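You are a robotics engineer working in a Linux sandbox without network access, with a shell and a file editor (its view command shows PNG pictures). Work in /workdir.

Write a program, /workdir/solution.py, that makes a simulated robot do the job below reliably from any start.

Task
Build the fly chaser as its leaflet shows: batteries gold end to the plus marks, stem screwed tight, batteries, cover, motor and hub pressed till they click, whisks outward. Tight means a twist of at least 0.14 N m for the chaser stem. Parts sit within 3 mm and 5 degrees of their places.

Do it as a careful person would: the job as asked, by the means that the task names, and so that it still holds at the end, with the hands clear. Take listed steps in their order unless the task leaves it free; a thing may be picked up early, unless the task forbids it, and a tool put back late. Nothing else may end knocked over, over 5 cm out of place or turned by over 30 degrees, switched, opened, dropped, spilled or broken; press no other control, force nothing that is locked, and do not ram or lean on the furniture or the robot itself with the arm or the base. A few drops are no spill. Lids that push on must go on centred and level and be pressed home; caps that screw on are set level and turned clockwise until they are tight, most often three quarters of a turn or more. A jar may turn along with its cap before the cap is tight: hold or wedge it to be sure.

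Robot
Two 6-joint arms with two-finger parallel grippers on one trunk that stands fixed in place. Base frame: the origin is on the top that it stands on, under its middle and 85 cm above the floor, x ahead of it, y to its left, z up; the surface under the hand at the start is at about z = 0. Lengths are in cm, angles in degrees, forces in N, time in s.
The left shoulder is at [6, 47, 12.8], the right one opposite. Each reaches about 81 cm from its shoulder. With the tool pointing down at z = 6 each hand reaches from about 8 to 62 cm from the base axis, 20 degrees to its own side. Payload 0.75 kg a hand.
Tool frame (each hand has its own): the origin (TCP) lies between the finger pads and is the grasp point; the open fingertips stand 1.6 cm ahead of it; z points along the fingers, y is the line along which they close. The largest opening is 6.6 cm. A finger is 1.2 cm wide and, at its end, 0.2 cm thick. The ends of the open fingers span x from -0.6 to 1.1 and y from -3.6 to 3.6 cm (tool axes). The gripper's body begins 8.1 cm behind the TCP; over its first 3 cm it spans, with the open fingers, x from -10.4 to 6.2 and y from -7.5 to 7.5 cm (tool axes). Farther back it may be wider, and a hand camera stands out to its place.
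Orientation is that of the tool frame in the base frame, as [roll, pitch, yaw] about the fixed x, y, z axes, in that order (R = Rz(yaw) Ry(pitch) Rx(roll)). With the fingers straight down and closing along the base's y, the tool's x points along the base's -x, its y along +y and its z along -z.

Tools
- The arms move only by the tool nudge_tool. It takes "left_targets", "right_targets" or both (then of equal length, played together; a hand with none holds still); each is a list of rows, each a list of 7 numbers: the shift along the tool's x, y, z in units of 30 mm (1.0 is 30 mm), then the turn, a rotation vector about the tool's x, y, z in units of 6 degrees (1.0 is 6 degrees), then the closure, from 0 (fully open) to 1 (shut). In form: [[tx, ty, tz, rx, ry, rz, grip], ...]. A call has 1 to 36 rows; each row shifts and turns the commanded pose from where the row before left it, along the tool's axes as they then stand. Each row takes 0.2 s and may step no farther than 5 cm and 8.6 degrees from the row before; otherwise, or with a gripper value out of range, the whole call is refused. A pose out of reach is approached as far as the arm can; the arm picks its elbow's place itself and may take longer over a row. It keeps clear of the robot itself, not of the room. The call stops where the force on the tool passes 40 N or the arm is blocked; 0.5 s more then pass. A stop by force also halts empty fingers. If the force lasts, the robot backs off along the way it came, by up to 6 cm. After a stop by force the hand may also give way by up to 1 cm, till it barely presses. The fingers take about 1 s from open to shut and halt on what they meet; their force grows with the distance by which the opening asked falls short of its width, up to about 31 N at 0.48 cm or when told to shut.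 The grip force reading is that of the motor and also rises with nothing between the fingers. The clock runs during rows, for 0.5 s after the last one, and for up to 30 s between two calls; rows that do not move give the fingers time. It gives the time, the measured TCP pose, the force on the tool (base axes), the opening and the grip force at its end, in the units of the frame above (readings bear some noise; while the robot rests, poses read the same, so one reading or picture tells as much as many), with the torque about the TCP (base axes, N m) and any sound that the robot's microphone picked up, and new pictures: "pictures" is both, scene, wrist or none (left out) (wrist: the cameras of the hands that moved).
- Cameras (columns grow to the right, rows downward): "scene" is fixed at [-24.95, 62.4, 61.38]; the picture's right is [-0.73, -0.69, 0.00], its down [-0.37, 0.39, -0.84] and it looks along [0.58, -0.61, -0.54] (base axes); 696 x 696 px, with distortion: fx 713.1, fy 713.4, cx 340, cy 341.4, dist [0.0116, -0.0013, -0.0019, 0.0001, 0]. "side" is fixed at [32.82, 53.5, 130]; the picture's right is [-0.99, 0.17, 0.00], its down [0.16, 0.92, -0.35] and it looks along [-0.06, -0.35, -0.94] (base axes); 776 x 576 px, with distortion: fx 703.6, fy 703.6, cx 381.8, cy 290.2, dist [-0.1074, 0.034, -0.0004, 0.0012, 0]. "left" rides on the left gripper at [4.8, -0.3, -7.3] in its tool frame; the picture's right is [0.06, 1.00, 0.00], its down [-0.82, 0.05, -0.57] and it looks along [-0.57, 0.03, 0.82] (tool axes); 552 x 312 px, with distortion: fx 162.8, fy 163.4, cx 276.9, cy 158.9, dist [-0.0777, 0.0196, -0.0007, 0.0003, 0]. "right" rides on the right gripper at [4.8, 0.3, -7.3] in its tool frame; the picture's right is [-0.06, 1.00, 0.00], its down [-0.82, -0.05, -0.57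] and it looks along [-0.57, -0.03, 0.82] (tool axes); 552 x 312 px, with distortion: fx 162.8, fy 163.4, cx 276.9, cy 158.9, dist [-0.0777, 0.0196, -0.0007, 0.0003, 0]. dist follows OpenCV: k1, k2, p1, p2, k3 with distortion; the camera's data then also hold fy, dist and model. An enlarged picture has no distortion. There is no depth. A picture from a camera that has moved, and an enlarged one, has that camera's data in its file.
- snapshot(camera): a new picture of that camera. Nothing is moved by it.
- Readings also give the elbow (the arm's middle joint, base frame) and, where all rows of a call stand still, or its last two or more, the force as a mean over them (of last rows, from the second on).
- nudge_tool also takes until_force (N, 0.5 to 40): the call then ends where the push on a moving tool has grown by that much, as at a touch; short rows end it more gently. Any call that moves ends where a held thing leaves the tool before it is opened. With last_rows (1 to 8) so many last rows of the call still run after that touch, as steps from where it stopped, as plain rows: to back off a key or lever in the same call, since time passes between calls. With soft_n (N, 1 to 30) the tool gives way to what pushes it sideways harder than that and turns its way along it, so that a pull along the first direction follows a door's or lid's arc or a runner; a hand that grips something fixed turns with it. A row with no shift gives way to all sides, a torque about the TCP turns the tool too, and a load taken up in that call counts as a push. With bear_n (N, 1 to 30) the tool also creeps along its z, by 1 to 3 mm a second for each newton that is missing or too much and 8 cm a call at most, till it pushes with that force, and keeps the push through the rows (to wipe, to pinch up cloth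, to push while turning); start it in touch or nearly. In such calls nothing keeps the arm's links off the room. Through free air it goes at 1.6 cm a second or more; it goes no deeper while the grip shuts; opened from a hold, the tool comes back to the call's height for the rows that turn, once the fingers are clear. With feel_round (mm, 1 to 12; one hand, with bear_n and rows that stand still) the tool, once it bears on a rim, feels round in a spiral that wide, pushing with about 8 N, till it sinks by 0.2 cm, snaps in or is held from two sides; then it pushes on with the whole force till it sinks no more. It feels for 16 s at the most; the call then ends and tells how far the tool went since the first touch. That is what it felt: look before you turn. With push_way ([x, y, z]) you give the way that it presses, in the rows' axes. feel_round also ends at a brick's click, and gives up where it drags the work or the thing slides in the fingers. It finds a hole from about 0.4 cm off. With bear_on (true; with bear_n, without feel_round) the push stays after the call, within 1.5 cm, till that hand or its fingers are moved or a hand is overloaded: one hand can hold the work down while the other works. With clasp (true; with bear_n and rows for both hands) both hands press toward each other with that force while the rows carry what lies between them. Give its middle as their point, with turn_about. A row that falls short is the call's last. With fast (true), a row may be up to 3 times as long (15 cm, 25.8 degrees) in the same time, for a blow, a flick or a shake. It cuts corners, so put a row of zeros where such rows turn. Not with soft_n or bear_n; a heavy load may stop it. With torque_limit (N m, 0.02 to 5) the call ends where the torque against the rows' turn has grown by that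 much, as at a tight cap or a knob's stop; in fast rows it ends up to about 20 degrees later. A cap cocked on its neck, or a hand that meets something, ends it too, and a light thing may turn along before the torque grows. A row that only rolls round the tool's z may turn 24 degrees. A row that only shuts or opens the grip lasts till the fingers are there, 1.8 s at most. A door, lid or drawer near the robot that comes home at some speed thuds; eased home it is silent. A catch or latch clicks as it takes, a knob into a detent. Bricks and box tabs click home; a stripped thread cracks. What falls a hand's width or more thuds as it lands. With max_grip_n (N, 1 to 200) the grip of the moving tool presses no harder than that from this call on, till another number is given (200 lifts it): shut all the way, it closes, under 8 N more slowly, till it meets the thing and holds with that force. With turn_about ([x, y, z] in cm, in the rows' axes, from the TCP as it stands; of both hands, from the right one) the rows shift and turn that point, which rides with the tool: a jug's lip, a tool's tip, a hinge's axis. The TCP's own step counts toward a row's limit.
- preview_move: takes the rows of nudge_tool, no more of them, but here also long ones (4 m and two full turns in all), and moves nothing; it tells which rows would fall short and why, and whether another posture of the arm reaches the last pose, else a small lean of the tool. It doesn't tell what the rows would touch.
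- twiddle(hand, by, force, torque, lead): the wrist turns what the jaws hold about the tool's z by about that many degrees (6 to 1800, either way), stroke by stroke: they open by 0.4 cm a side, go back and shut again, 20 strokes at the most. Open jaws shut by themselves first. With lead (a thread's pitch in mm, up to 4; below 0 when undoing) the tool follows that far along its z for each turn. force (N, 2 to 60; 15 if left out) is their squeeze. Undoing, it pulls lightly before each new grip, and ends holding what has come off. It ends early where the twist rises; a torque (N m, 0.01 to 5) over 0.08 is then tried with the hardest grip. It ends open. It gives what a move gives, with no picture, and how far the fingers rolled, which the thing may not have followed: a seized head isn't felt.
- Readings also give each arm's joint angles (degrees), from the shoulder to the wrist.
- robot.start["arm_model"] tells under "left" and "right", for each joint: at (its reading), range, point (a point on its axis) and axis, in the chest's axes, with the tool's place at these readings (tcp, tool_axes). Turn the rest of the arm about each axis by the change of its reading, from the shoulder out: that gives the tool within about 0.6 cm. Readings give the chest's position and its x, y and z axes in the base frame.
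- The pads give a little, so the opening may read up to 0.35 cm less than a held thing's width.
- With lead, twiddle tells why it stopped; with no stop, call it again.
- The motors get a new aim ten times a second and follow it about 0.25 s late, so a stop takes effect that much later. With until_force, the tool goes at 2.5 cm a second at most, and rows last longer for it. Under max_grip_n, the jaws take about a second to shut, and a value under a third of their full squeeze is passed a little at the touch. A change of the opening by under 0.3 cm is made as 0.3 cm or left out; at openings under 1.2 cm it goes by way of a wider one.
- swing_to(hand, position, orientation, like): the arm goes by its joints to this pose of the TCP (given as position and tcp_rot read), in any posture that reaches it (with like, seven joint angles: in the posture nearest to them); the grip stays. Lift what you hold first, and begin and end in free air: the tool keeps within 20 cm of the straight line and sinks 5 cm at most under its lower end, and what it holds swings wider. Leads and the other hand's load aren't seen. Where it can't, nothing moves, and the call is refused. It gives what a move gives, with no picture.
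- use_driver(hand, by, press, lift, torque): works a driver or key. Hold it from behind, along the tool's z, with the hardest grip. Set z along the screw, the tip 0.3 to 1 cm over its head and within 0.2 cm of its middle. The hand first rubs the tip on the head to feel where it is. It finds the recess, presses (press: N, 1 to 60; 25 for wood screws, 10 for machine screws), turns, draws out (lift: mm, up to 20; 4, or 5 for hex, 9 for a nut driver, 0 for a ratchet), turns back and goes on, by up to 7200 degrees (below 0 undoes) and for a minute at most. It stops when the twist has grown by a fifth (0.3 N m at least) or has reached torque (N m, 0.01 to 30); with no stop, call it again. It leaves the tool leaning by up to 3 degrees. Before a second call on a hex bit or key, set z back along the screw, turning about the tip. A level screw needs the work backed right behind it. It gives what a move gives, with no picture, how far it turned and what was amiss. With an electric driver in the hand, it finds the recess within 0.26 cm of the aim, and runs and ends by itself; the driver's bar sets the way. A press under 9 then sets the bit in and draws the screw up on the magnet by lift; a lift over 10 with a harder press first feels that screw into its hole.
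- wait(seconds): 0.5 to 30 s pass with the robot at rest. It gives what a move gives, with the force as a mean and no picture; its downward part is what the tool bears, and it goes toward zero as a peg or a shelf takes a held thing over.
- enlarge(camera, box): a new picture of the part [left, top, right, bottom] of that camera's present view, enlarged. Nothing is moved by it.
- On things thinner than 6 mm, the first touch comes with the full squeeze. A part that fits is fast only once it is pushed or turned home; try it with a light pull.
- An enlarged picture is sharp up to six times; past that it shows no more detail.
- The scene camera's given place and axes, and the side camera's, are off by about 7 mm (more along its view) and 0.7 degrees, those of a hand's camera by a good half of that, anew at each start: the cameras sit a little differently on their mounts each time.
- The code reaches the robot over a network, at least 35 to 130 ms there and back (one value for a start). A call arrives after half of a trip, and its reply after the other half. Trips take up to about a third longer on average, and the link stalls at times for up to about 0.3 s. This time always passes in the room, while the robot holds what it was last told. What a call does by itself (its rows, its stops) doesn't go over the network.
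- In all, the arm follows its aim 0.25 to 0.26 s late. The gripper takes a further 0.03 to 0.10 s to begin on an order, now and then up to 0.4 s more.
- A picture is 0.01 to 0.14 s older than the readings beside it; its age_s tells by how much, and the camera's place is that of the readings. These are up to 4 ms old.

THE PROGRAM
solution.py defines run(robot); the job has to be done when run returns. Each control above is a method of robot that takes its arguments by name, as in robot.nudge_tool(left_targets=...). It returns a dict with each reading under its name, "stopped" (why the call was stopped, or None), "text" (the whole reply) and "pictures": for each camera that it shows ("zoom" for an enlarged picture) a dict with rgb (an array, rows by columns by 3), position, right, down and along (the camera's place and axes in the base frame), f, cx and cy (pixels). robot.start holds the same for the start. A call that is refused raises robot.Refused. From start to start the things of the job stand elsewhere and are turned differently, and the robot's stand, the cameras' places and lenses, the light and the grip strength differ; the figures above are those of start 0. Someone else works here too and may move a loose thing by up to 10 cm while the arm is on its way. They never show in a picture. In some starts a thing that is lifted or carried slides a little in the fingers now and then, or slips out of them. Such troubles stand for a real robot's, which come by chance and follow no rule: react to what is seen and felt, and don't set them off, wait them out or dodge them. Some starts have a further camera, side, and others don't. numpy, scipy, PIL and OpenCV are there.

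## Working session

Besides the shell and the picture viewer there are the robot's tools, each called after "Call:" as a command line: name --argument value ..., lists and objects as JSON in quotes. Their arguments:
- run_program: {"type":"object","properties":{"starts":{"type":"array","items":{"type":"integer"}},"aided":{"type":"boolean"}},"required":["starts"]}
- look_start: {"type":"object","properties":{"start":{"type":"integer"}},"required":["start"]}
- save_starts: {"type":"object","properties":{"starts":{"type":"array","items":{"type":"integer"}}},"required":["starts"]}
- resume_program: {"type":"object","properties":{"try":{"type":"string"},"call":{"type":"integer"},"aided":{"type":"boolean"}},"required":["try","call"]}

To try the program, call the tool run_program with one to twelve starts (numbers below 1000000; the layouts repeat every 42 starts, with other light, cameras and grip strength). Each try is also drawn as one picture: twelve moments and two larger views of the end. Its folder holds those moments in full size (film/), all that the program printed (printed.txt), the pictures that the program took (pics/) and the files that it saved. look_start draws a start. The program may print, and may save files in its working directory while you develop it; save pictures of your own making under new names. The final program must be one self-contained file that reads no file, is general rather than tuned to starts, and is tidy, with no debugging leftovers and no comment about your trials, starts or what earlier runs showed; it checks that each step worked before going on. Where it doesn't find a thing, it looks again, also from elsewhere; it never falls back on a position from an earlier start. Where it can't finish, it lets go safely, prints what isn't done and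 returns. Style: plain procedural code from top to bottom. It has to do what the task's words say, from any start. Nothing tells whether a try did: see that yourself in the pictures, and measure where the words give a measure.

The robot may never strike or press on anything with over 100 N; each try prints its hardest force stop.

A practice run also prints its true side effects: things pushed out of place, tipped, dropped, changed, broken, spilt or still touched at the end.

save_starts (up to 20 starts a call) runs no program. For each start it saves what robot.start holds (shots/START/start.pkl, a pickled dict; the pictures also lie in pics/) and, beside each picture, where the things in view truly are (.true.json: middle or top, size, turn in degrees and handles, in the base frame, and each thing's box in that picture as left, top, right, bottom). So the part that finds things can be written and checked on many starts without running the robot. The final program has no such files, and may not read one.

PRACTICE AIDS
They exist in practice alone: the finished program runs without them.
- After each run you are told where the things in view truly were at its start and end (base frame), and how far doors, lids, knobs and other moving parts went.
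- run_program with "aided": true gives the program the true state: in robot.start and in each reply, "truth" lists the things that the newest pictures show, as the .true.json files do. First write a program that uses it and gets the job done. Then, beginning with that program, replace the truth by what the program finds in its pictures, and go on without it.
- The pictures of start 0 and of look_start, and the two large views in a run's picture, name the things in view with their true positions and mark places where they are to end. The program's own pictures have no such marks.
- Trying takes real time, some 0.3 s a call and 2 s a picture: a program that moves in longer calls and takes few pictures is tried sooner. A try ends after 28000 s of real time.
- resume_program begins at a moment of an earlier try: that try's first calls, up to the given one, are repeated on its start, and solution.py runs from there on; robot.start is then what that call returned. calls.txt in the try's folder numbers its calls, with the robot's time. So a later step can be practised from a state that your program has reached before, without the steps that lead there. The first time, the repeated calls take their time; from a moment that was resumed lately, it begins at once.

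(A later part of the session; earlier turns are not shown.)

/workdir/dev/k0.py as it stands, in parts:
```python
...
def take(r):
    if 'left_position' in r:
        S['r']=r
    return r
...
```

View /tmp/m.png

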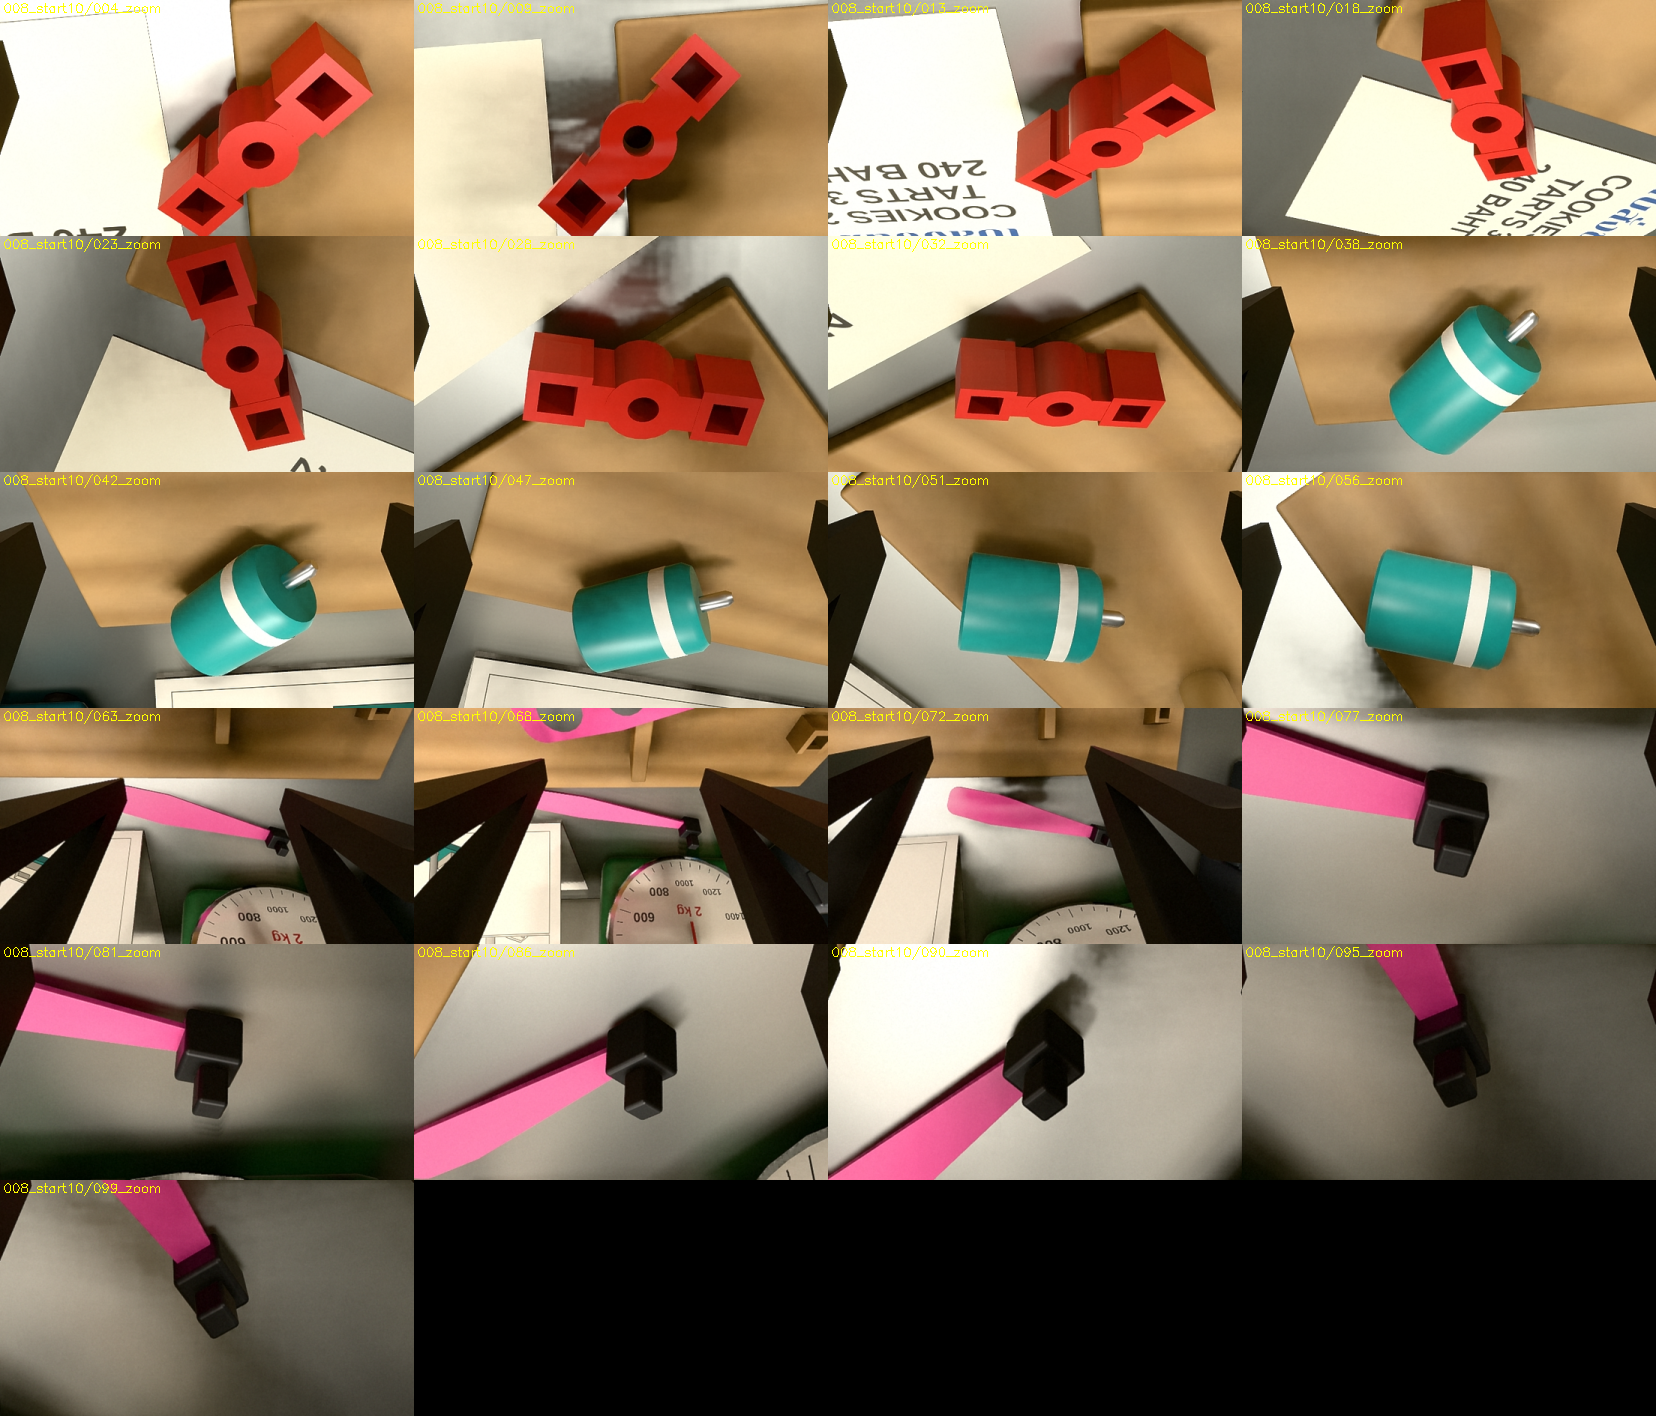

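View /tmp/m2.png

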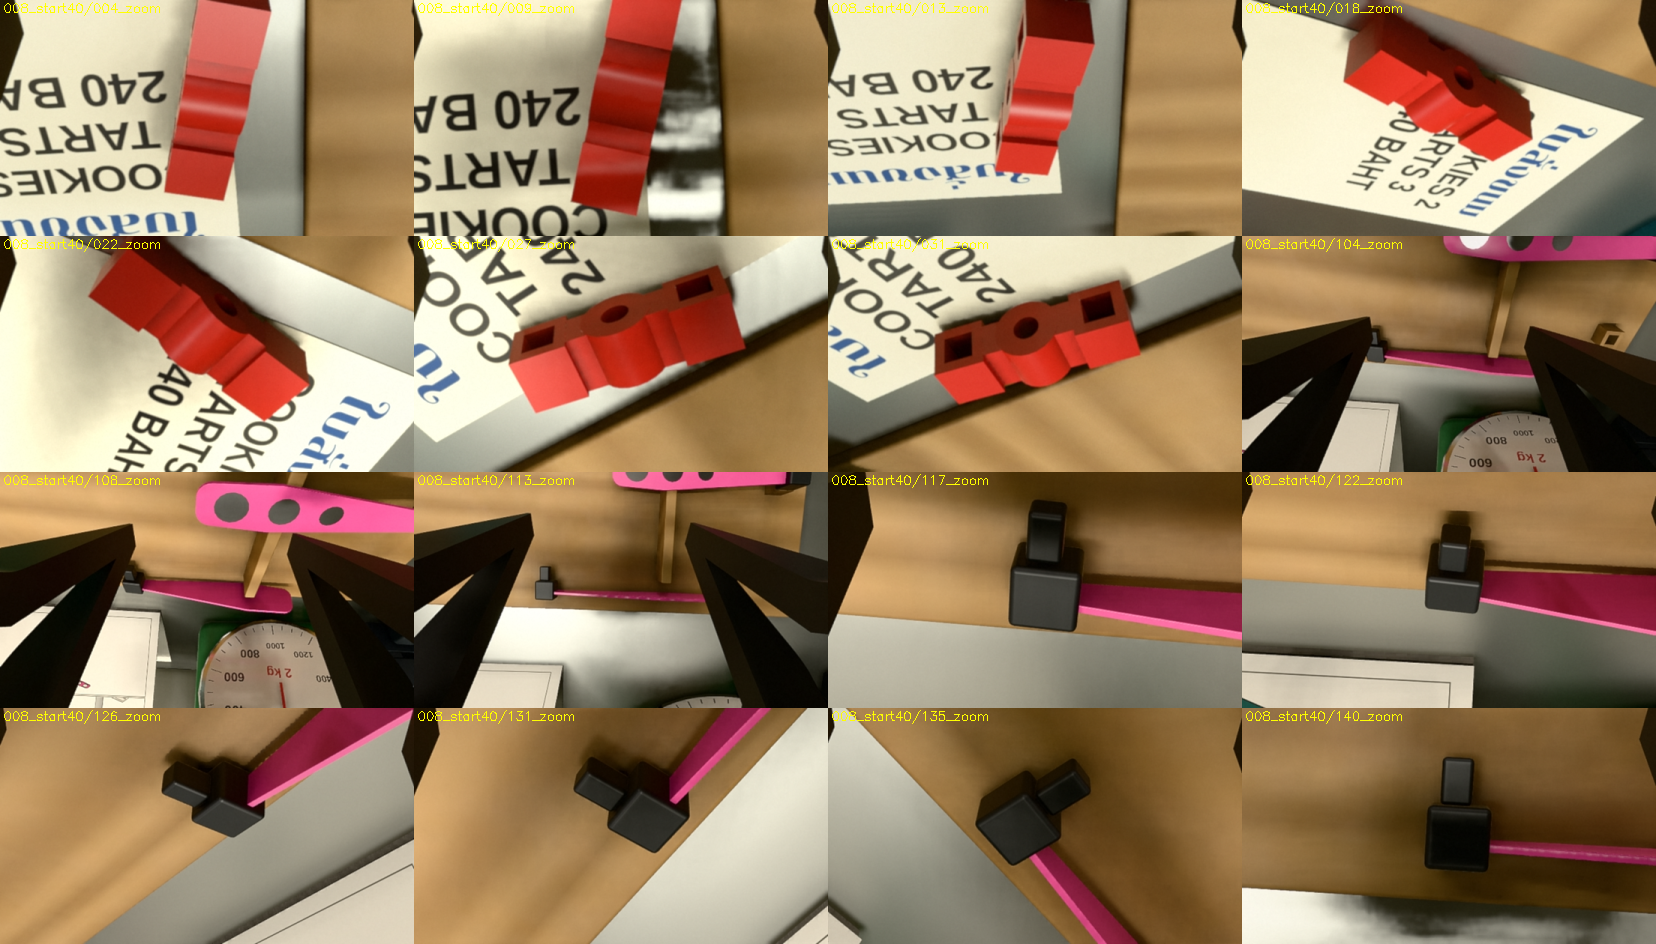

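```bash
cd /workdir; cat > src/a_math.py <<'E'
import cv2
import numpy as np
from scipy.spatial import ConvexHull
from scipy.spatial.transform import Rotation

# ---------------------------------------------------------------------------
# Poses are 4 x 4 matrices; lengths are in cm and angles in degrees.
# ---------------------------------------------------------------------------

X, Y, Z = np.eye(3)


def rot(vector):
    return cv2.Rodrigues(np.radians(np.asarray(vector, float)))[0]


def rotvec(R):
    return np.degrees(Rotation.from_matrix(R[:3, :3]).as_rotvec())


def pose(R=None, p=(0, 0, 0)):
    T = np.eye(4)
    if R is not None:
        T[:3, :3] = R
    T[:3, 3] = p
    return T


def shift(*p):
    return pose(None, np.ravel(p))


def turn(vector):
    return pose(rot(vector))


def inv(T):
    return pose(T[:3, :3].T, -T[:3, :3].T @ T[:3, 3])


def apply(T, points):
    return np.asarray(points, float) @ T[:3, :3].T + T[:3, 3]


def norm(v):
    return np.linalg.norm(v, axis=-1)


def unit(v):
    return np.asarray(v, float) / (norm(v)[..., None] + 1e-12)


def angle(a, b):
    return np.degrees(np.arccos(np.clip(unit(a) @ unit(b), -1, 1)))


def heading(v):
    return np.degrees(np.arctan2(v[1], v[0]))


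def axes(x, z):
    """The rotation with this z axis whose x axis is nearest to x."""
    z = unit(z)
    y = unit(np.cross(z, x))
    return np.column_stack([np.cross(y, z), y, z])


def gap(A, B):
    """The shift and the turn, in world axes, that take pose A to pose B."""
    return np.r_[B[:3, 3] - A[:3, 3], rotvec(B[:3, :3] @ A[:3, :3].T)]


def moved(T, step):
    return pose(rot(step[3:]) @ T[:3, :3], T[:3, 3] + step[:3])


def ramp(v, low, high):
    return np.clip((v - low) / (high - low), 0, 1)
E
cat > src/c_fit.py <<'E'


# ---------------------------------------------------------------------------
# Fitting the shapes to the edges in pictures
# ---------------------------------------------------------------------------

def project(view, points):
    """Pixels and depths of world points in a view."""
    c = apply(inv(view['T']), points)
    depth = c[..., 2]
    return c[..., :2] / np.maximum(depth, 0.3)[..., None] * view['f'] + view['c'], depth


def rays(view, pixels):
    """World directions through pixels, scaled to a depth of 1."""
    d = (np.asarray(pixels, float) - view['c']) / view['f']
    return np.concatenate([d, np.ones_like(d[..., :1])], -1) @ view['T'][:3, :3].T


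def in_picture(view, pixels, margin=0):
    height, width = view['rgb'].shape[:2]
    return ((pixels > margin) & (pixels < [width - 1 - margin, height - 1 - margin])).all(-1)


def likeness(rgb, paint):
    """How well colours suit a paint, from 0 to 1."""
    r, g, b = np.moveaxis(rgb.astype(np.float32), -1, 0)
    top = np.maximum(np.maximum(r, g), b)
    scale = top + 12
    vivid = (top - np.minimum(np.minimum(r, g), b)) / scale
    if paint == TEAL:
        return ramp((np.minimum(g, b) - r) / scale, 0.08, 0.24) * ramp(abs(g - b) / scale, 0.36, 0.22) * ramp(top, 18, 40)
    if paint == RED:
        return ramp((r - g - 1.5 * np.maximum(g - b, 0)) / scale, 0.12, 0.34) * ramp((b - g) / scale, 0.17, 0.08)
    if paint == PINK:
        return ramp((r - g) / scale, 0.1, 0.26) * ramp((b - g) / scale, 0.02, 0.11) * ramp(top, 25, 55)
    if paint == BLUE:
        return ramp((b - np.maximum(r, g)) / scale, 0.1, 0.3)
    if paint == GOLD:
        return ramp((g - b) / scale, 0.2, 0.42) * ramp((r - g) / scale, -0.05, 0.05) * ramp(top, 25, 60)
    if paint == BLACK:
        return ramp(top, 125, 65) * ramp(vivid * scale, 55, 25)
    if paint == WHITE:
        return ramp(top, 45, 120) * ramp(vivid, 0.42, 0.22)
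    if paint == WOOD:
        return ramp((r - b) / scale, 0.1, 0.24) * ramp((g - b) / scale, 0.04, 0.12) * ramp((r - g) / scale, 0.0, 0.07)
    if paint == HOLE:
        return ramp(top, 190, 110)
    return np.full(top.shape, 0.6, np.float32)


def cast(shape, T, origin, directions):
    """Where rays first meet a shape: their depths and the solids that they meet."""
    origin = apply(inv(T), origin)
    directions = (directions @ T[:3, :3]).astype(np.float32)
    depth = np.full(len(directions), np.inf)
    solid = np.full(len(directions), -1)
    facing = np.zeros((len(directions), 3))
    to_balls = shape['balls'][:, :3] - origin
    along = unit(directions) @ to_balls.T
    near = norm(to_balls) ** 2 - along ** 2 < shape['balls'][:, 3] ** 2
    for k in np.flatnonzero(near.any(0)):
        rows, planes = np.flatnonzero(near[:, k]), shape['planes'][k]
        slope = directions[rows] @ planes[:, :3].T + np.float32(1e-9)
        t = (-planes[:, 3] - planes[:, :3] @ origin).astype(np.float32) / slope
        enter = np.where(slope < 0, t, -np.inf)
        face = enter.argmax(1)
        enter = enter[np.arange(len(rows)), face]
        hit = (enter < np.where(slope > 0, t, np.inf).min(1)) & (enter > 0) & (enter < depth[rows])
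        depth[rows[hit]], solid[rows[hit]], facing[rows[hit]] = enter[hit], k, planes[face[hit], :3]
    return depth, solid, facing @ T[:3, :3].T


def cast_all(bodies, origin, directions):
    """Depth, paint and surface normal of what rays meet first among the bodies."""
    depth = np.full(len(directions), np.inf)
    paint = np.full(len(directions), NOTHING)
    facing = np.zeros((len(directions), 3))
    for body in bodies:
        d, solid, n = cast(body['shape'], body['T'], origin, directions)
        hit = d < depth
        depth[hit], paint[hit], facing[hit] = d[hit], body['shape']['paint'][solid[hit]], n[hit]
    return depth, paint, facing


def outline(view, body, bodies, count):
    """Points on a body's visible edges, with the paints on both sides of them."""
    shape, T, eye = body['shape'], body['T'], view['T'][:3, 3]
    ends = shape['points'][shape['edges']]
    front = np.einsum('ijk,ik->ij', shape['sides'], apply(inv(T), eye) - ends[:, 0]) > 0
    edge = np.flatnonzero((front[:, 0] != front[:, 1]) | (front.all(1) & shape['sharp']))
    px, depth = project(view, apply(T, ends[edge]))
    size = np.array(view['rgb'].shape[1::-1])
    length = norm(np.diff(np.clip(px, 0, size), axis=1)[:, 0]).clip(0, 1e4) * (depth.min(1) > 1)
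    full = norm(px[:, 1] - px[:, 0]).clip(0, 4000) * (length > 0)
    spacing = max(length.sum() / count, 2.5)
    marks = np.arange(spacing / 2, full.sum(), spacing)
    which = np.searchsorted(np.cumsum(full), marks)
    part = (np.cumsum(full)[which] - marks) / full[which]
    edge, across = edge[which], unit(px[which, 1] - px[which, 0]) @ [[0, 1], [-1, 0]]
    local = ends[edge, 0] + part[:, None] * (ends[edge, 1] - ends[edge, 0])
    px, depth = project(view, apply(T, local))
    keep = in_picture(view, px, 4)
    edge, part, across, local, px, depth = (a[keep] for a in (edge, part, across, local, px, depth))
    looks = rays(view, np.concatenate([px, px - 2 * across, px + 2 * across]))
    d, paint, facing = (np.split(a, 3) for a in cast_all(bodies, eye, looks))
    same = paint[1] == paint[2]
    with np.errstate(invalid='ignore'):
        crease = (np.sum(facing[1] * facing[2], 1) < 0.6) | (abs(d[1] - d[2]) > 0.8)
    keep = (d[0] > depth - 0.04) & (~same | (crease & (paint[1] != NOTHING) & (paint[1] != BLACK)))
    keep &= (paint[1] != HIDDEN) & (paint[2] != HIDDEN)
    return dict(edge=edge[keep], part=part[keep], local=local[keep], px=px[keep], across=across[keep],
                paints=np.column_stack(paint[1:])[keep])


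def edge_scores(view, line, reach):
    """Adds to an outline where, and how clearly, fitting edges lie across it."""
    steps = np.arange(-reach - 4, reach + 5)
    grid = line['px'][:, None] + steps[None, :, None] * line['across'][:, None]
    along = (line['across'] @ [[0, 1], [-1, 0]])[:, None]
    colour = sum(cv2.remap(view['rgb'], (grid + k * along).astype(np.float32), None, cv2.INTER_LINEAR,
                           borderMode=cv2.BORDER_REPLICATE) for k in (-1, 0, 1)) / 3
    change = norm(colour[:, 2:] - colour[:, :-2])
    before, here, after = change[:, 2:-4], change[:, 3:-3], change[:, 4:-2]
    sides = (colour[:, 1:-7] + colour[:, 2:-6]) / 2, (colour[:, 6:-2] + colour[:, 7:-1]) / 2
    score = (here > before) * (here >= after) * here ** 2 / (here ** 2 + (6 + 0.05 * norm(colour[:, 4:-4])) ** 2)
    for k in (0, 1):
        own, other = line['paints'][:, k], line['paints'][:, 1 - k]
        for paint in np.unique(own[own != NOTHING]):
            rows = own == paint
            score[rows] *= 0.03 + 0.97 * likeness(sides[k][rows], paint)
            rows &= other != paint
            score[rows] *= 1 - (0.85 if paint in PLAIN else 0.3) * likeness(sides[1 - k][rows], paint)
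    score[line['paints'][:, 0] == line['paints'][:, 1]] *= 0.5
    line['score'] = score
    line['offset'] = steps[4:-4] + np.clip(0.5 * (after - before) / (2 * here - before - after + 1e-6), -0.5, 0.5)


def pull(view, body, line, blur):
    """How far each outline point is from the picture's edge, and how sure that is."""
    world = apply(body['T'], line['local'])
    px, depth = project(view, world)
    off = line['offset'] - np.sum((px - line['px']) * line['across'], 1)[:, None]
    weight = line['score'] * np.exp(-0.5 * (off / blur) ** 2)
    weight *= weight / (weight.max(1, keepdims=True) + 1e-9)
    total = weight.sum(1)
    slope = np.column_stack([line['across'] * view['f'], -np.sum(line['across'] * (px - view['c']), 1)])
    slope = slope / np.maximum(depth, 1)[:, None] @ view['T'][:3, :3].T
    return (weight * off).sum(1) / (total + 1e-9), total / (total + 0.25), slope, world


def spread(shift_cm, turn_deg, R=np.eye(3)):
    """The information matrix of a pose that is known to so many cm and degrees along the axes of R."""
    both = np.kron(np.eye(2), R)
    return both @ np.diag(np.r_[np.ones(3) * shift_cm, np.ones(3) * turn_deg] ** -2.0) @ both.T


def best_slide(line, reach):
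    """The shift in the picture that lays an outline best on the edges."""
    slides = np.mgrid[-reach:reach + 1:2, -reach:reach + 1:2].reshape(2, -1).T
    slides = slides[norm(slides) <= reach]
    score = cv2.blur(cv2.dilate(line['score'], np.ones((1, 5))), (5, 1))
    columns = np.rint(line['across'] @ slides.T).astype(int) + reach
    total = np.take_along_axis(score, columns, 1).sum(0)
    return slides[np.argmax(total * (1 - 0.15 * (norm(slides) / reach) ** 2))]


def fit(views, bodies, reach=12, rigs=(), count=260):
    """Moves the bodies that have an 'info', and the rigs that carry the views, till edges and shapes agree.

    Bodies with 'used' take part, the others only hide things.  Each used body gets a 'match' from 0 to 1."""
    used = [b for b in bodies if b.get('used', 'info' in b)]
    free = [b for b in bodies if 'info' in b] + list(rigs)
    slot = {id(node): slice(6 * k, 6 * k + 6) for k, node in enumerate(free)}
    priors = [node.get('prior', node['T']) for node in free]
    mounts = [inv(v['rig']['T']) @ v['T'] if id(v.get('rig')) in slot else None for v in views]
    lines, H = [], np.zeros((6 * len(free),) * 2)
    for width in [w for w in (reach, reach // 2) if w > 7] + [6, 4]:
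        lines = [(v, b, outline(v, b, bodies + v.get('hiders', []), count)) for v in views for b in used]
        lines = [entry for entry in lines if len(entry[2]['px']) > 3]
        for view, body, line in lines:
            edge_scores(view, line, width)
        for blur in np.geomspace(width / 2, max(width / 6, 0.9), 5 if free else 0):
            H, push = np.zeros((6 * len(free),) * 2), np.zeros(6 * len(free))
            for view, body, line in lines:
                error, weight, slope, world = pull(view, body, line, blur)
                J = np.zeros((len(error), len(push)))
                for node, sign in ((body, 1), (view.get('rig'), -1)):
                    if id(node) in slot:
                        J[:, slot[id(node)]] = sign * np.c_[slope, np.radians(np.cross(world - node['T'][:3, 3], slope))]
                weight = weight / (0.6 * blur) ** 2 / np.sqrt(max(weight.sum() / 12, 1))
                H += J.T @ (J * weight[:, None])
                push += J.T @ (error * weight)
            for node, prior in zip(free, priors):
                H[slot[id(node)], slot[id(node)]] += node['info']
                push[slot[id(node)]] += node['info'] @ gap(node['T'], prior)
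            step = np.linalg.solve(H, push)
            for node in free:
                node['T'] = moved(node['T'], step[slot[id(node)]])
            for view, mount in zip(views, mounts):
                if mount is not None:
                    view['T'] = view['rig']['T'] @ mount
    for body in used:
        sure = [pull(v, b, line, 1.2)[1] for v, b, line in lines if b is body]
        body['seen'] = sum(map(len, sure))
        body['match'] = np.mean(np.concatenate(sure)) / 0.8 if sure else 0.0
    for node in free:
        node['cov'] = np.linalg.inv(H)[slot[id(node)], slot[id(node)]]
    return lines


def slide_to(view, body, bodies, reach):
    """Shifts a body across the view to where its outline matches best."""
    line = outline(view, body, bodies + view.get('hiders', []), 200)
    if len(line['px']) > 5:
        edge_scores(view, line, reach)
        depth = project(view, apply(body['T'], line['local']))[1].mean()
        body['T'] = shift(view['T'][:3, :2] @ best_slide(line, reach) * depth / view['f']) @ body['T']
E
cat > dev/shapes_p.py <<'E'
"""parametric shapes for measuring"""
exec(open('/workdir/src/a_math.py').read())
NOTHING, HIDDEN, TEAL, RED, PINK, BLUE, GOLD, BLACK, WHITE, WOOD, HOLE, STEEL = range(12)
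PLAIN=(TEAL,RED,PINK,BLUE,BLACK)
def box(x, y, z, fillet=0.0):
    corners = np.array([(a, b, c) for a in x for b in y for c in z], float)
    if not fillet:
        return corners
    signs = np.sign(corners - corners.mean(0))
    ways = unit([w for w in np.ndindex(3, 3, 3) if max(w) == 2])
    return (corners[:, None] + fillet * signs[:, None] * (ways - 1)).reshape(-1, 3)
def lathe(profile, at=(0, 0), n=32):
    a = np.arange(n) * 2 * np.pi / n
    return np.array([(at[0] + r * c, at[1] + r * s, z) for r, z in profile for c, s in zip(np.cos(a), np.sin(a))])
def prism(corners, z):
    return np.array([(x, y, h) for x, y in corners for h in z], float)
def make_shape(solids):
    points, edges, sides, planes, balls = [], [], [], [], []
    for paint, corners in solids:
        hull = ConvexHull(corners)
        face, k = np.nonzero(hull.neighbors > np.arange(len(hull.neighbors))[:, None])
        normals = hull.equations[np.c_[face, hull.neighbors[face, k]], :3]
        bent = np.sum(normals[:, 0] * normals[:, 1], 1) < 0.99999
        edges.append(hull.simplices[face[:, None], (k[:, None] + [1, 2]) % 3][bent] + sum(map(len, points)))
        sides.append(normals[bent])
        points.append(corners)
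        planes.append(np.unique(hull.equations.round(5), axis=0).astype(np.float32))
        middle = (corners.min(0) + corners.max(0)) / 2
        balls.append([*middle, norm(corners - middle).max()])
    sides = np.concatenate(sides)
    return dict(points=np.concatenate(points), edges=np.concatenate(edges), sides=sides, planes=planes,
                sharp=np.sum(sides[:, 0] * sides[:, 1], 1) < 0.75, balls=np.array(balls),
                paint=np.array([paint for paint, _ in solids]))
exec(open('/workdir/src/c_fit.py').read())
def mkview(p):
    return dict(T=pose(Rotation.from_matrix(np.column_stack([p['right'],p['down'],p['along']])).as_matrix(),p['position']),f=p['f'],c=np.array([p['cx'],p['cy']]),rgb=cv2.GaussianBlur(p['rgb'].astype(np.float32),(0,0),0.7))
def draw(view,bodies,scale=2,lines=None):
    im=cv2.resize(view['rgb'][...,::-1].clip(0,255).astype(np.uint8),None,fx=scale,fy=scale,interpolation=cv2.INTER_CUBIC)
    for b in bodies:
        if not b.get('used','info' in b): continue
        l=outline(view,b,bodies+view.get('hiders',[]),1500)
        if len(l['px'])==0: continue
        edge_scores(view,l,4); e,w,_,_=pull(view,b,l,1.2)
        for p,ww in zip(l['px'],w):
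            cv2.circle(im,tuple(np.rint(((p+.5)*scale-.5)*16).astype(int)),14,(0,255,0) if ww>.4 else (255,0,255),-1,cv2.LINE_AA,4)
    return im
def mont(ims,cols,out,w=None):
    if w: ims=[cv2.resize(i,(w,int(i.shape[0]*w/i.shape[1])),interpolation=cv2.INTER_AREA) for i in ims]
    H=max(i.shape[0] for i in ims);W=max(i.shape[1] for i in ims)
    ims=[np.pad(i,((0,H-i.shape[0]),(0,W-i.shape[1]),(0,0))) for i in ims]
    ims+= [ims[0]*0]*((-len(ims))%cols)
    cv2.imwrite(out,np.vstack([np.hstack(ims[i:i+cols]) for i in range(0,len(ims),cols)]))
def fit_dims(build,par,free,obs,iters=4,width=5,sig=0.15):
    """obs: list of (views, body, others); refines par and the body poses together"""
    par=dict(par); p0=dict(par)
    for it in range(iters):
        sh=make_shape(build(par)); P0=sh['points']
        dP=[(np.concatenate([c for _,c in build({**par,k:par[k]+1e-3})])-P0)/1e-3 for k in free]
        H=np.eye(len(free))/sig**2; g=np.array([(p0[k]-par[k])/sig**2 for k in free]); back=[]
        for views,body,others in obs:
            body['shape']=sh; Js=[];es=[];ws=[]
            for v in views:
                l=outline(v,body,[body]+others+v.get('hiders',[]),900)
                if len(l['px'])<4: continue
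                edge_scores(v,l,width*2); e,w,sl,wd=pull(v,body,l,max(1.0,width*(1-it/max(iters-2,1))))
                E=sh['edges'][l['edge']];t=l['part'][:,None]
                Jp=np.column_stack([np.sum(((d[E[:,0]]*(1-t)+d[E[:,1]]*t)@body['T'][:3,:3].T)*sl,1) for d in dP])
                Js.append(np.c_[sl,np.radians(np.cross(wd-body['T'][:3,3],sl)),Jp]);es.append(e);ws.append(w)
            if not Js: continue
            J=np.vstack(Js);e=np.concatenate(es);w=np.concatenate(ws)/2
            A=J.T@(J*w[:,None]);b=J.T@(e*w);A[:6,:6]+=body['info'];Ai=np.linalg.inv(A[:6,:6])
            H+=A[6:,6:]-A[6:,:6]@Ai@A[:6,6:];g+=b[6:]-A[6:,:6]@Ai@b[:6];back.append((body,Ai,A[:6,6:],b[:6]))
        s=np.linalg.solve(H,g)
        for k,d in zip(free,s):par[k]+=d
        for body,Ai,B,b in back: body['T']=moved(body['T'],Ai@(b-B@s))
    sd=np.sqrt(np.diag(np.linalg.inv(H)))
    print(', '.join(f'{k}={par[k]:.3f}({d:.3f})' for k,d in zip(free,sd)))
    sh=make_shape(build(par))
    for _,body,_ in obs: body['shape']=sh
    return par
np.set_printoptions(precision=2,suppress=True,linewidth=200)
E
cat > dev/m_base.py <<'E'
exec(open('/workdir/dev/shapes_p.py').read())
import pickle,time
L=pickle.load(open('/workdir/runs/007_start2/log.pkl','rb'))['log']
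par=dict(L=7.3,W=4.5,H=2.0,fil=.25,x0=-6.3,x1=.6,w=3.0,t=.25,top=4.2,g0=-4.1,g1=-1.6,sx=4.6,dr=1.3,dh=2.3,sr=.4,sh=3.5,by=1.55,gx0=-2.85,gx1=-.6,gw=.7,fl=2.05,fw=2.75)
def build(p):
    g=type('P',(),p)
    s=[(TEAL,box((-g.L,g.L),(-g.W,g.W),(0,g.H),g.fil)),
       (BLACK,box((g.x0,g.x0+g.t),(-g.w,g.w),(g.H,g.top))),(BLACK,box((g.x1-g.t,g.x1),(-g.w,g.w),(g.H,g.top))),
       (BLACK,box((g.x0+.1,g.x1-.1),(-g.fw,g.fw),(g.H-.1,g.fl))),
       (BLACK,lathe([(g.dr,g.H),(g.dr,g.dh-.05),(g.dr-.05,g.dh)],(g.sx,0))),(STEEL,lathe([(g.sr,g.dh),(g.sr,g.sh-.12),(g.sr-.12,g.sh)],(g.sx,0),16))]
    for k in(-1,1):
        s+=[(BLACK,box((g.x0,g.g0),(k*(g.w-g.t),k*g.w),(g.H,g.top))),(BLACK,box((g.g1,g.x1),(k*(g.w-g.t),k*g.w),(g.H,g.top))),
            (GOLD,box((g.gx0,g.gx1),(k*g.by-g.gw,k*g.by+g.gw),(g.H,g.fl+.005)))]
    return s
sh=make_shape(build(par))
T0=pose(rot(-24*Z),(25.8,20.7,.8))
obs=[]
for e in L:
    if e['tag'] in('base','holder') and 'dist' not in e['pic']:
        v=mkview(e['pic']); b=dict(shape=sh,T=T0.copy(),info=spread(1.5,4))
        t=time.time()
        slide_to(v,b,[b],70); fit([v],[b],24); fit([v],[b],12)
        print(e['tag'],round(b['match'],2),gap(T0,b['T']),time.time()-t)
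        obs.append(([v],b,[]))
if __name__=='__main__':
    par=fit_dims(build,par,[k for k in par if k not in('L',)],[o for o in obs if o[1]['match']>.15],8)
    for o in obs: fit(o[0],[o[1]],8);print(round(o[1]['match'],2),gap(T0,o[1]['T']))
    mont([draw(o[0][0],[o[1]]) for o in obs[1::3]+obs[-4:-3]],2,'/tmp/m.png',900)
E
python3 dev/m_base.py
```

```text
base 0.75 [-1.32 -1.35  0.17 -4.99  0.63  1.58] 0.04720616340637207
base 0.67 [-1.49 -0.59 -0.39 -2.75  1.8   1.26] 0.04242539405822754
base 0.63 [-1.15 -0.87  0.32 -4.85  0.35  2.04] 0.03967547416687012
base 0.59 [-2.13  0.45 -0.78 -1.91  3.1   0.88] 0.04223060607910156
base 0.58 [-1.25 -0.79 -0.01 -4.01  4.31 -0.79] 0.04236769676208496
base 0.56 [-0.93 -1.13  0.21 -3.98 -0.41  1.95] 0.04055666923522949
base 0.55 [-1.26 -0.25 -0.89 -1.1  -0.04  1.39] 0.04162931442260742
base 0.65 [-1.23 -0.48 -0.52 -4.21  1.95  0.74] 0.04013776779174805
base 0.59 [-1.02 -0.51 -0.31 -3.15  2.5   1.14] 0.042345285415649414
holder 0.53 [-1.06 -0.07 -0.77 -1.5   2.25  1.35] 0.0374295711517334
holder 0.44 [-1.16 -0.2  -0.78 -2.78  1.12  0.8 ] 0.0412440299987793
holder 0.66 [-1.36 -0.28 -0.41 -2.33  2.04  1.64] 0.037230730056762695
holder 0.66 [-1.25 -0.94  0.12 -4.04  2.11  2.17] 0.03426074981689453
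holder 0.43 [-1.27 -0.73 -0.22 -6.51  1.28  1.32] 0.03842616081237793
holder 0.5 [-1.15 -0.57  0.   -4.83  1.39  1.98] 0.03874397277832031
holder 0.58 [-1.05 -0.45 -0.01 -4.76  2.93  1.39] 0.03551840782165527
W=4.448(0.005), H=0.975(0.033), fil=0.415(0.026), x0=-6.321(0.009), x1=0.455(0.009), w=2.973(0.005), t=0.269(0.015), top=2.937(0.029), g0=-4.138(0.012), g1=-1.716(0.012), sx=4.627(0.010), dr=1.395(0.005), dh=1.299(0.032), sr=0.343(0.009), sh=2.713(0.037), by=1.521(0.008), gx0=-2.768(0.012), gx1=-0.493(0.019), gw=0.647(0.007), fl=1.909(0.036), fw=2.805(0.034)
0.8 [-1.26 -1.28  1.45 -4.5   2.14  1.53]
0.7 [-1.61 -0.47  1.   -2.26  2.67  1.27]
0.62 [-1.07 -0.74  1.57 -4.36  1.44  1.67]
0.56 [-2.02  0.43  0.49 -2.32  4.72  0.79]
0.65 [-0.91 -0.59  1.46 -4.14  2.58  0.76]
0.5 [-1.04 -0.87  1.53 -3.93 -0.13  2.26]
0.59 [-1.38 -0.39  0.56 -2.    2.55  1.05]
0.63 [-1.17 -0.56  0.74 -1.58  2.82  1.05]
0.62 [-0.87 -0.59  1.02 -2.61  2.51  0.79]
0.49 [-1.   -0.3   0.71 -1.82  2.52  1.32]
0.52 [-1.29 -0.24  0.68 -1.68  2.74  1.59]
0.68 [-1.43 -0.19  0.88 -1.97  2.62  1.61]
0.68 [-1.09 -0.89  1.46 -3.97  2.27  2.1 ]
0.52 [-1.26 -0.31  1.2  -3.4   2.05  1.72]
0.57 [-1.   -0.37  1.4  -3.62  1.16  1.83]
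0.57 [-0.72 -0.28  1.46 -4.18  2.14  1.61]
```

View /tmp/m.png

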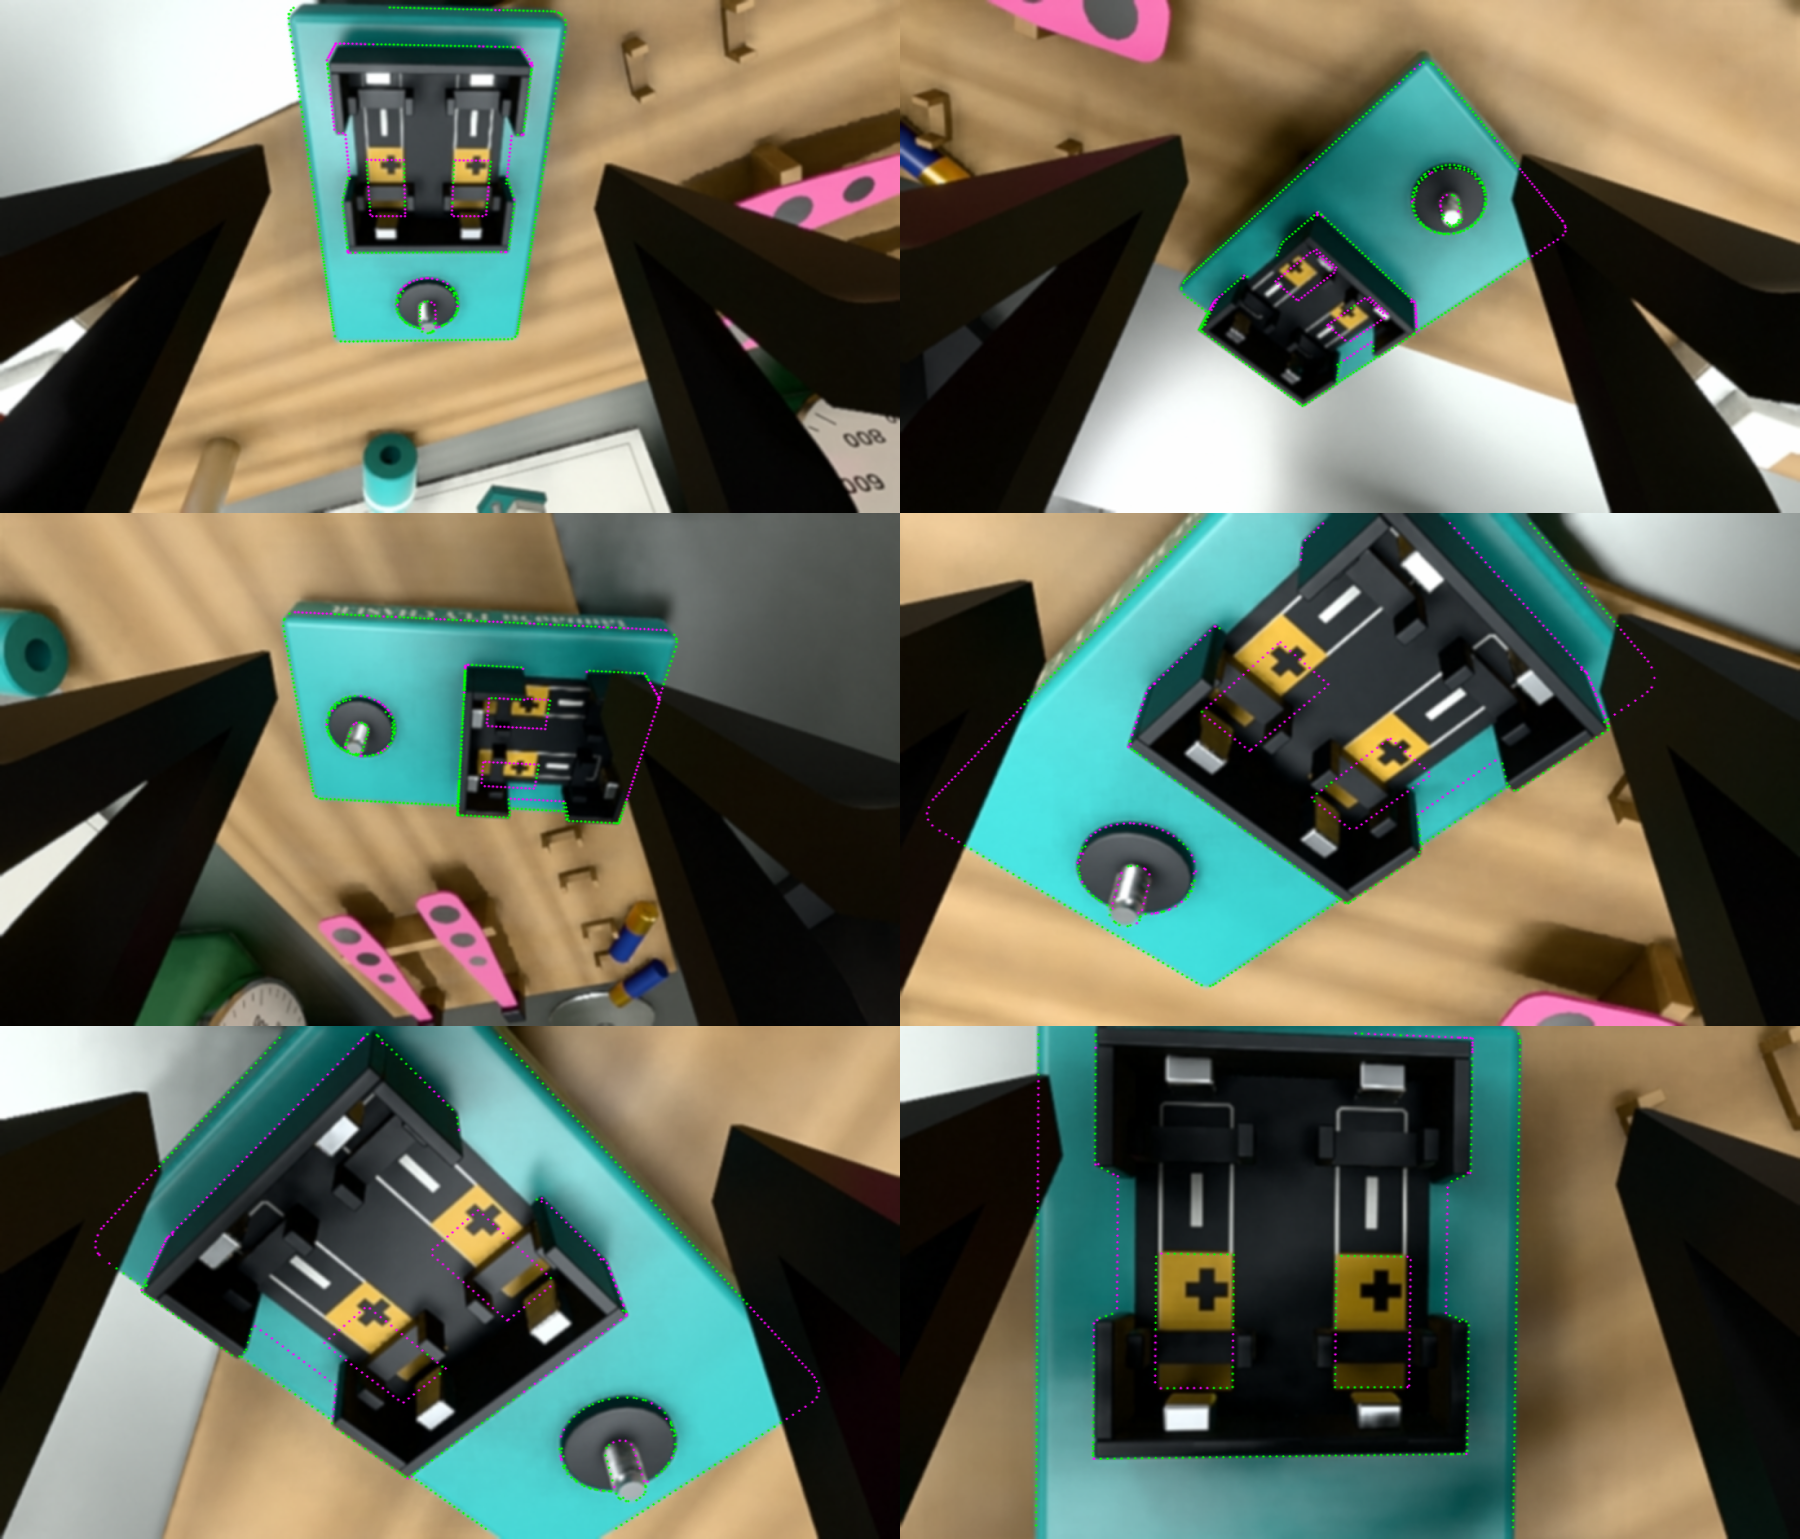

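```bash
cd /workdir; cat > dev/m_base.py <<'E'
exec(open('/workdir/dev/shapes_p.py').read())
import pickle,time,json
L=pickle.load(open('/workdir/runs/007_start2/log.pkl','rb'))['log']
def loadpic(f):
    p=json.load(open(f[:-3]+'json'));p['rgb']=cv2.imread(f)[...,::-1];return p
par=dict(L=7.3,W=4.5,H=2.2,fil=.25,x0=-6.32,x1=.45,w=2.98,t=.25,top=4.2,g0=-4.14,g1=-1.72,sx=4.62,dr=1.4,dh=2.5,sr=.36,sh=3.9,by=1.52,gx0=-2.85,gx1=-.5,gw=.68,fw=2.7,cx=-1.3,cw=.25,ch=.3,cy=.75,ct=.2,cz=1.3,kx=2.55,kw=.35,kz=1.5,px=-2.2,py=.0)
def build(p):
    g=type('P',(),p)
    s=[(TEAL,box((-g.L,g.L),(-g.W,g.W),(0,g.H),g.fil)),
       (BLACK,box((g.x0,g.x0+g.t),(-g.w,g.w),(g.H,g.top))),(BLACK,box((g.x1-g.t,g.x1),(-g.w,g.w),(g.H,g.top))),
       (BLACK,box((g.x0+.1,g.x1-.1),(-g.fw,g.fw),(g.H-.1,g.H+.01))),
       (BLACK,lathe([(g.dr,g.H),(g.dr,g.dh-.05),(g.dr-.05,g.dh)],(g.sx,0))),(STEEL,lathe([(g.sr,g.dh),(g.sr,g.sh-.12),(g.sr-.1,g.sh)],(g.sx,0),16))]
    m=(g.x0+g.x1)/2
    for k in(-1,1):
        s+=[(BLACK,box((g.x0,g.g0),(k*(g.w-g.t),k*g.w),(g.H,g.top))),(BLACK,box((g.g1,g.x1),(k*(g.w-g.t),k*g.w),(g.H,g.top))),
            (GOLD,box((g.gx0,g.gx1),(k*g.by-g.gw,k*g.by+g.gw),(g.H,g.H+.02)))]
        for cx in(g.cx,2*m-g.cx):
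            s+=[(BLACK,box((cx-g.cw,cx+g.cw),(k*g.by-g.cy,k*g.by+g.cy),(g.H,g.H+g.ch)))]
            s+=[(BLACK,box((cx-g.cw,cx+g.cw),(k*g.by+j*g.cy,k*g.by+j*(g.cy+g.ct)),(g.H,g.H+g.cz))) for j in(-1,1)]
        s+=[(STEEL,box((m+j*g.kx,m+j*(g.kx+.4)),(k*g.by-g.kw,k*g.by+g.kw),(g.H+.3,g.H+g.kz))) for j in(-1,1)]
    return s
sh=make_shape(build(par))
T0=pose(rot(-24*Z),(25.8,20.7,.8))
obs=[]
pics=[e['pic'] for e in L if e['tag'] in('base','holder') and 'dist' not in e['pic']]+[loadpic(f'/workdir/runs/004_start2/pics/0{i}_zoom.png') for i in('01','10')]
for p in pics:
        v=mkview(p); b=dict(shape=sh,T=T0.copy(),info=spread(1.5,4))
        slide_to(v,b,[b],70); fit([v],[b],24); fit([v],[b],12)
        obs.append(([v],b,[]))
if __name__=='__main__':
    par=fit_dims(build,par,[k for k in par if k not in('L','top','px','py')],[o for o in obs if o[1]['match']>.15],8,3)
    for o in obs: fit(o[0],[o[1]],8);print(round(o[1]['match'],2),gap(T0,o[1]['T']))
    mont([draw(o[0][0],[o[1]]) for o in obs[9:16:2]]+[draw(obs[-2][0][0],[obs[-2][1]])[380:1080,:1200]],2,'/tmp/m.png',900)
E
python3 dev/m_base.py
```

```text
W=4.478(0.006), H=2.150(0.009), fil=0.260(0.022), x0=-6.403(0.008), x1=0.419(0.008), w=3.005(0.005), t=0.276(0.007), g0=-4.210(0.009), g1=-1.772(0.009), sx=4.664(0.009), dr=1.415(0.005), dh=2.493(0.016), sr=0.374(0.010), sh=3.846(0.026), by=1.610(0.004), gx0=-2.881(0.008), gx1=-0.360(0.011), gw=0.675(0.004), fw=2.709(0.006), cx=-1.182(0.008), cw=0.305(0.005), ch=0.368(0.022), cy=0.799(0.021), ct=0.111(0.039), cz=1.197(0.053), kx=2.668(0.005), kw=0.368(0.005), kz=1.573(0.012)
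0.85 [-1.31 -1.38  0.05 -4.49  2.37  1.54]
0.79 [-1.49 -0.6  -0.46 -2.41  2.72  1.27]
0.69 [-1.09 -0.84  0.28 -3.88  1.5   1.28]
0.62 [-2.09  0.38 -0.88 -2.17  4.44  0.67]
0.7 [-1.21 -0.82 -0.08 -4.27  3.36 -0.06]
0.6 [-0.91 -1.02  0.25 -3.47  1.1   1.52]
0.67 [-1.4  -0.45 -0.74 -2.07  3.16  1.39]
0.73 [-1.17 -0.46 -0.69 -2.53  3.17  1.08]
0.66 [-1.01 -0.49 -0.46 -2.8   3.03  1.  ]
0.66 [-1.   -0.28 -0.66 -2.26  2.94  1.54]
0.57 [-1.21 -0.29 -0.71 -1.8   2.87  1.64]
0.81 [-1.33 -0.3  -0.52 -2.09  2.56  1.66]
0.76 [-1.07 -1.02  0.06 -3.98  2.1   2.14]
0.62 [-1.21 -0.48 -0.16 -3.1   2.06  1.57]
0.63 [-1.02 -0.47  0.07 -3.56  1.93  1.64]
0.66 [-0.91 -0.45 -0.   -3.97  2.57  1.54]
0.65 [-0.23  0.98 -0.5   0.19  0.51 -0.37]
0.78 [ 0.97  0.77 -0.17  0.02 -0.46  0.11]
```

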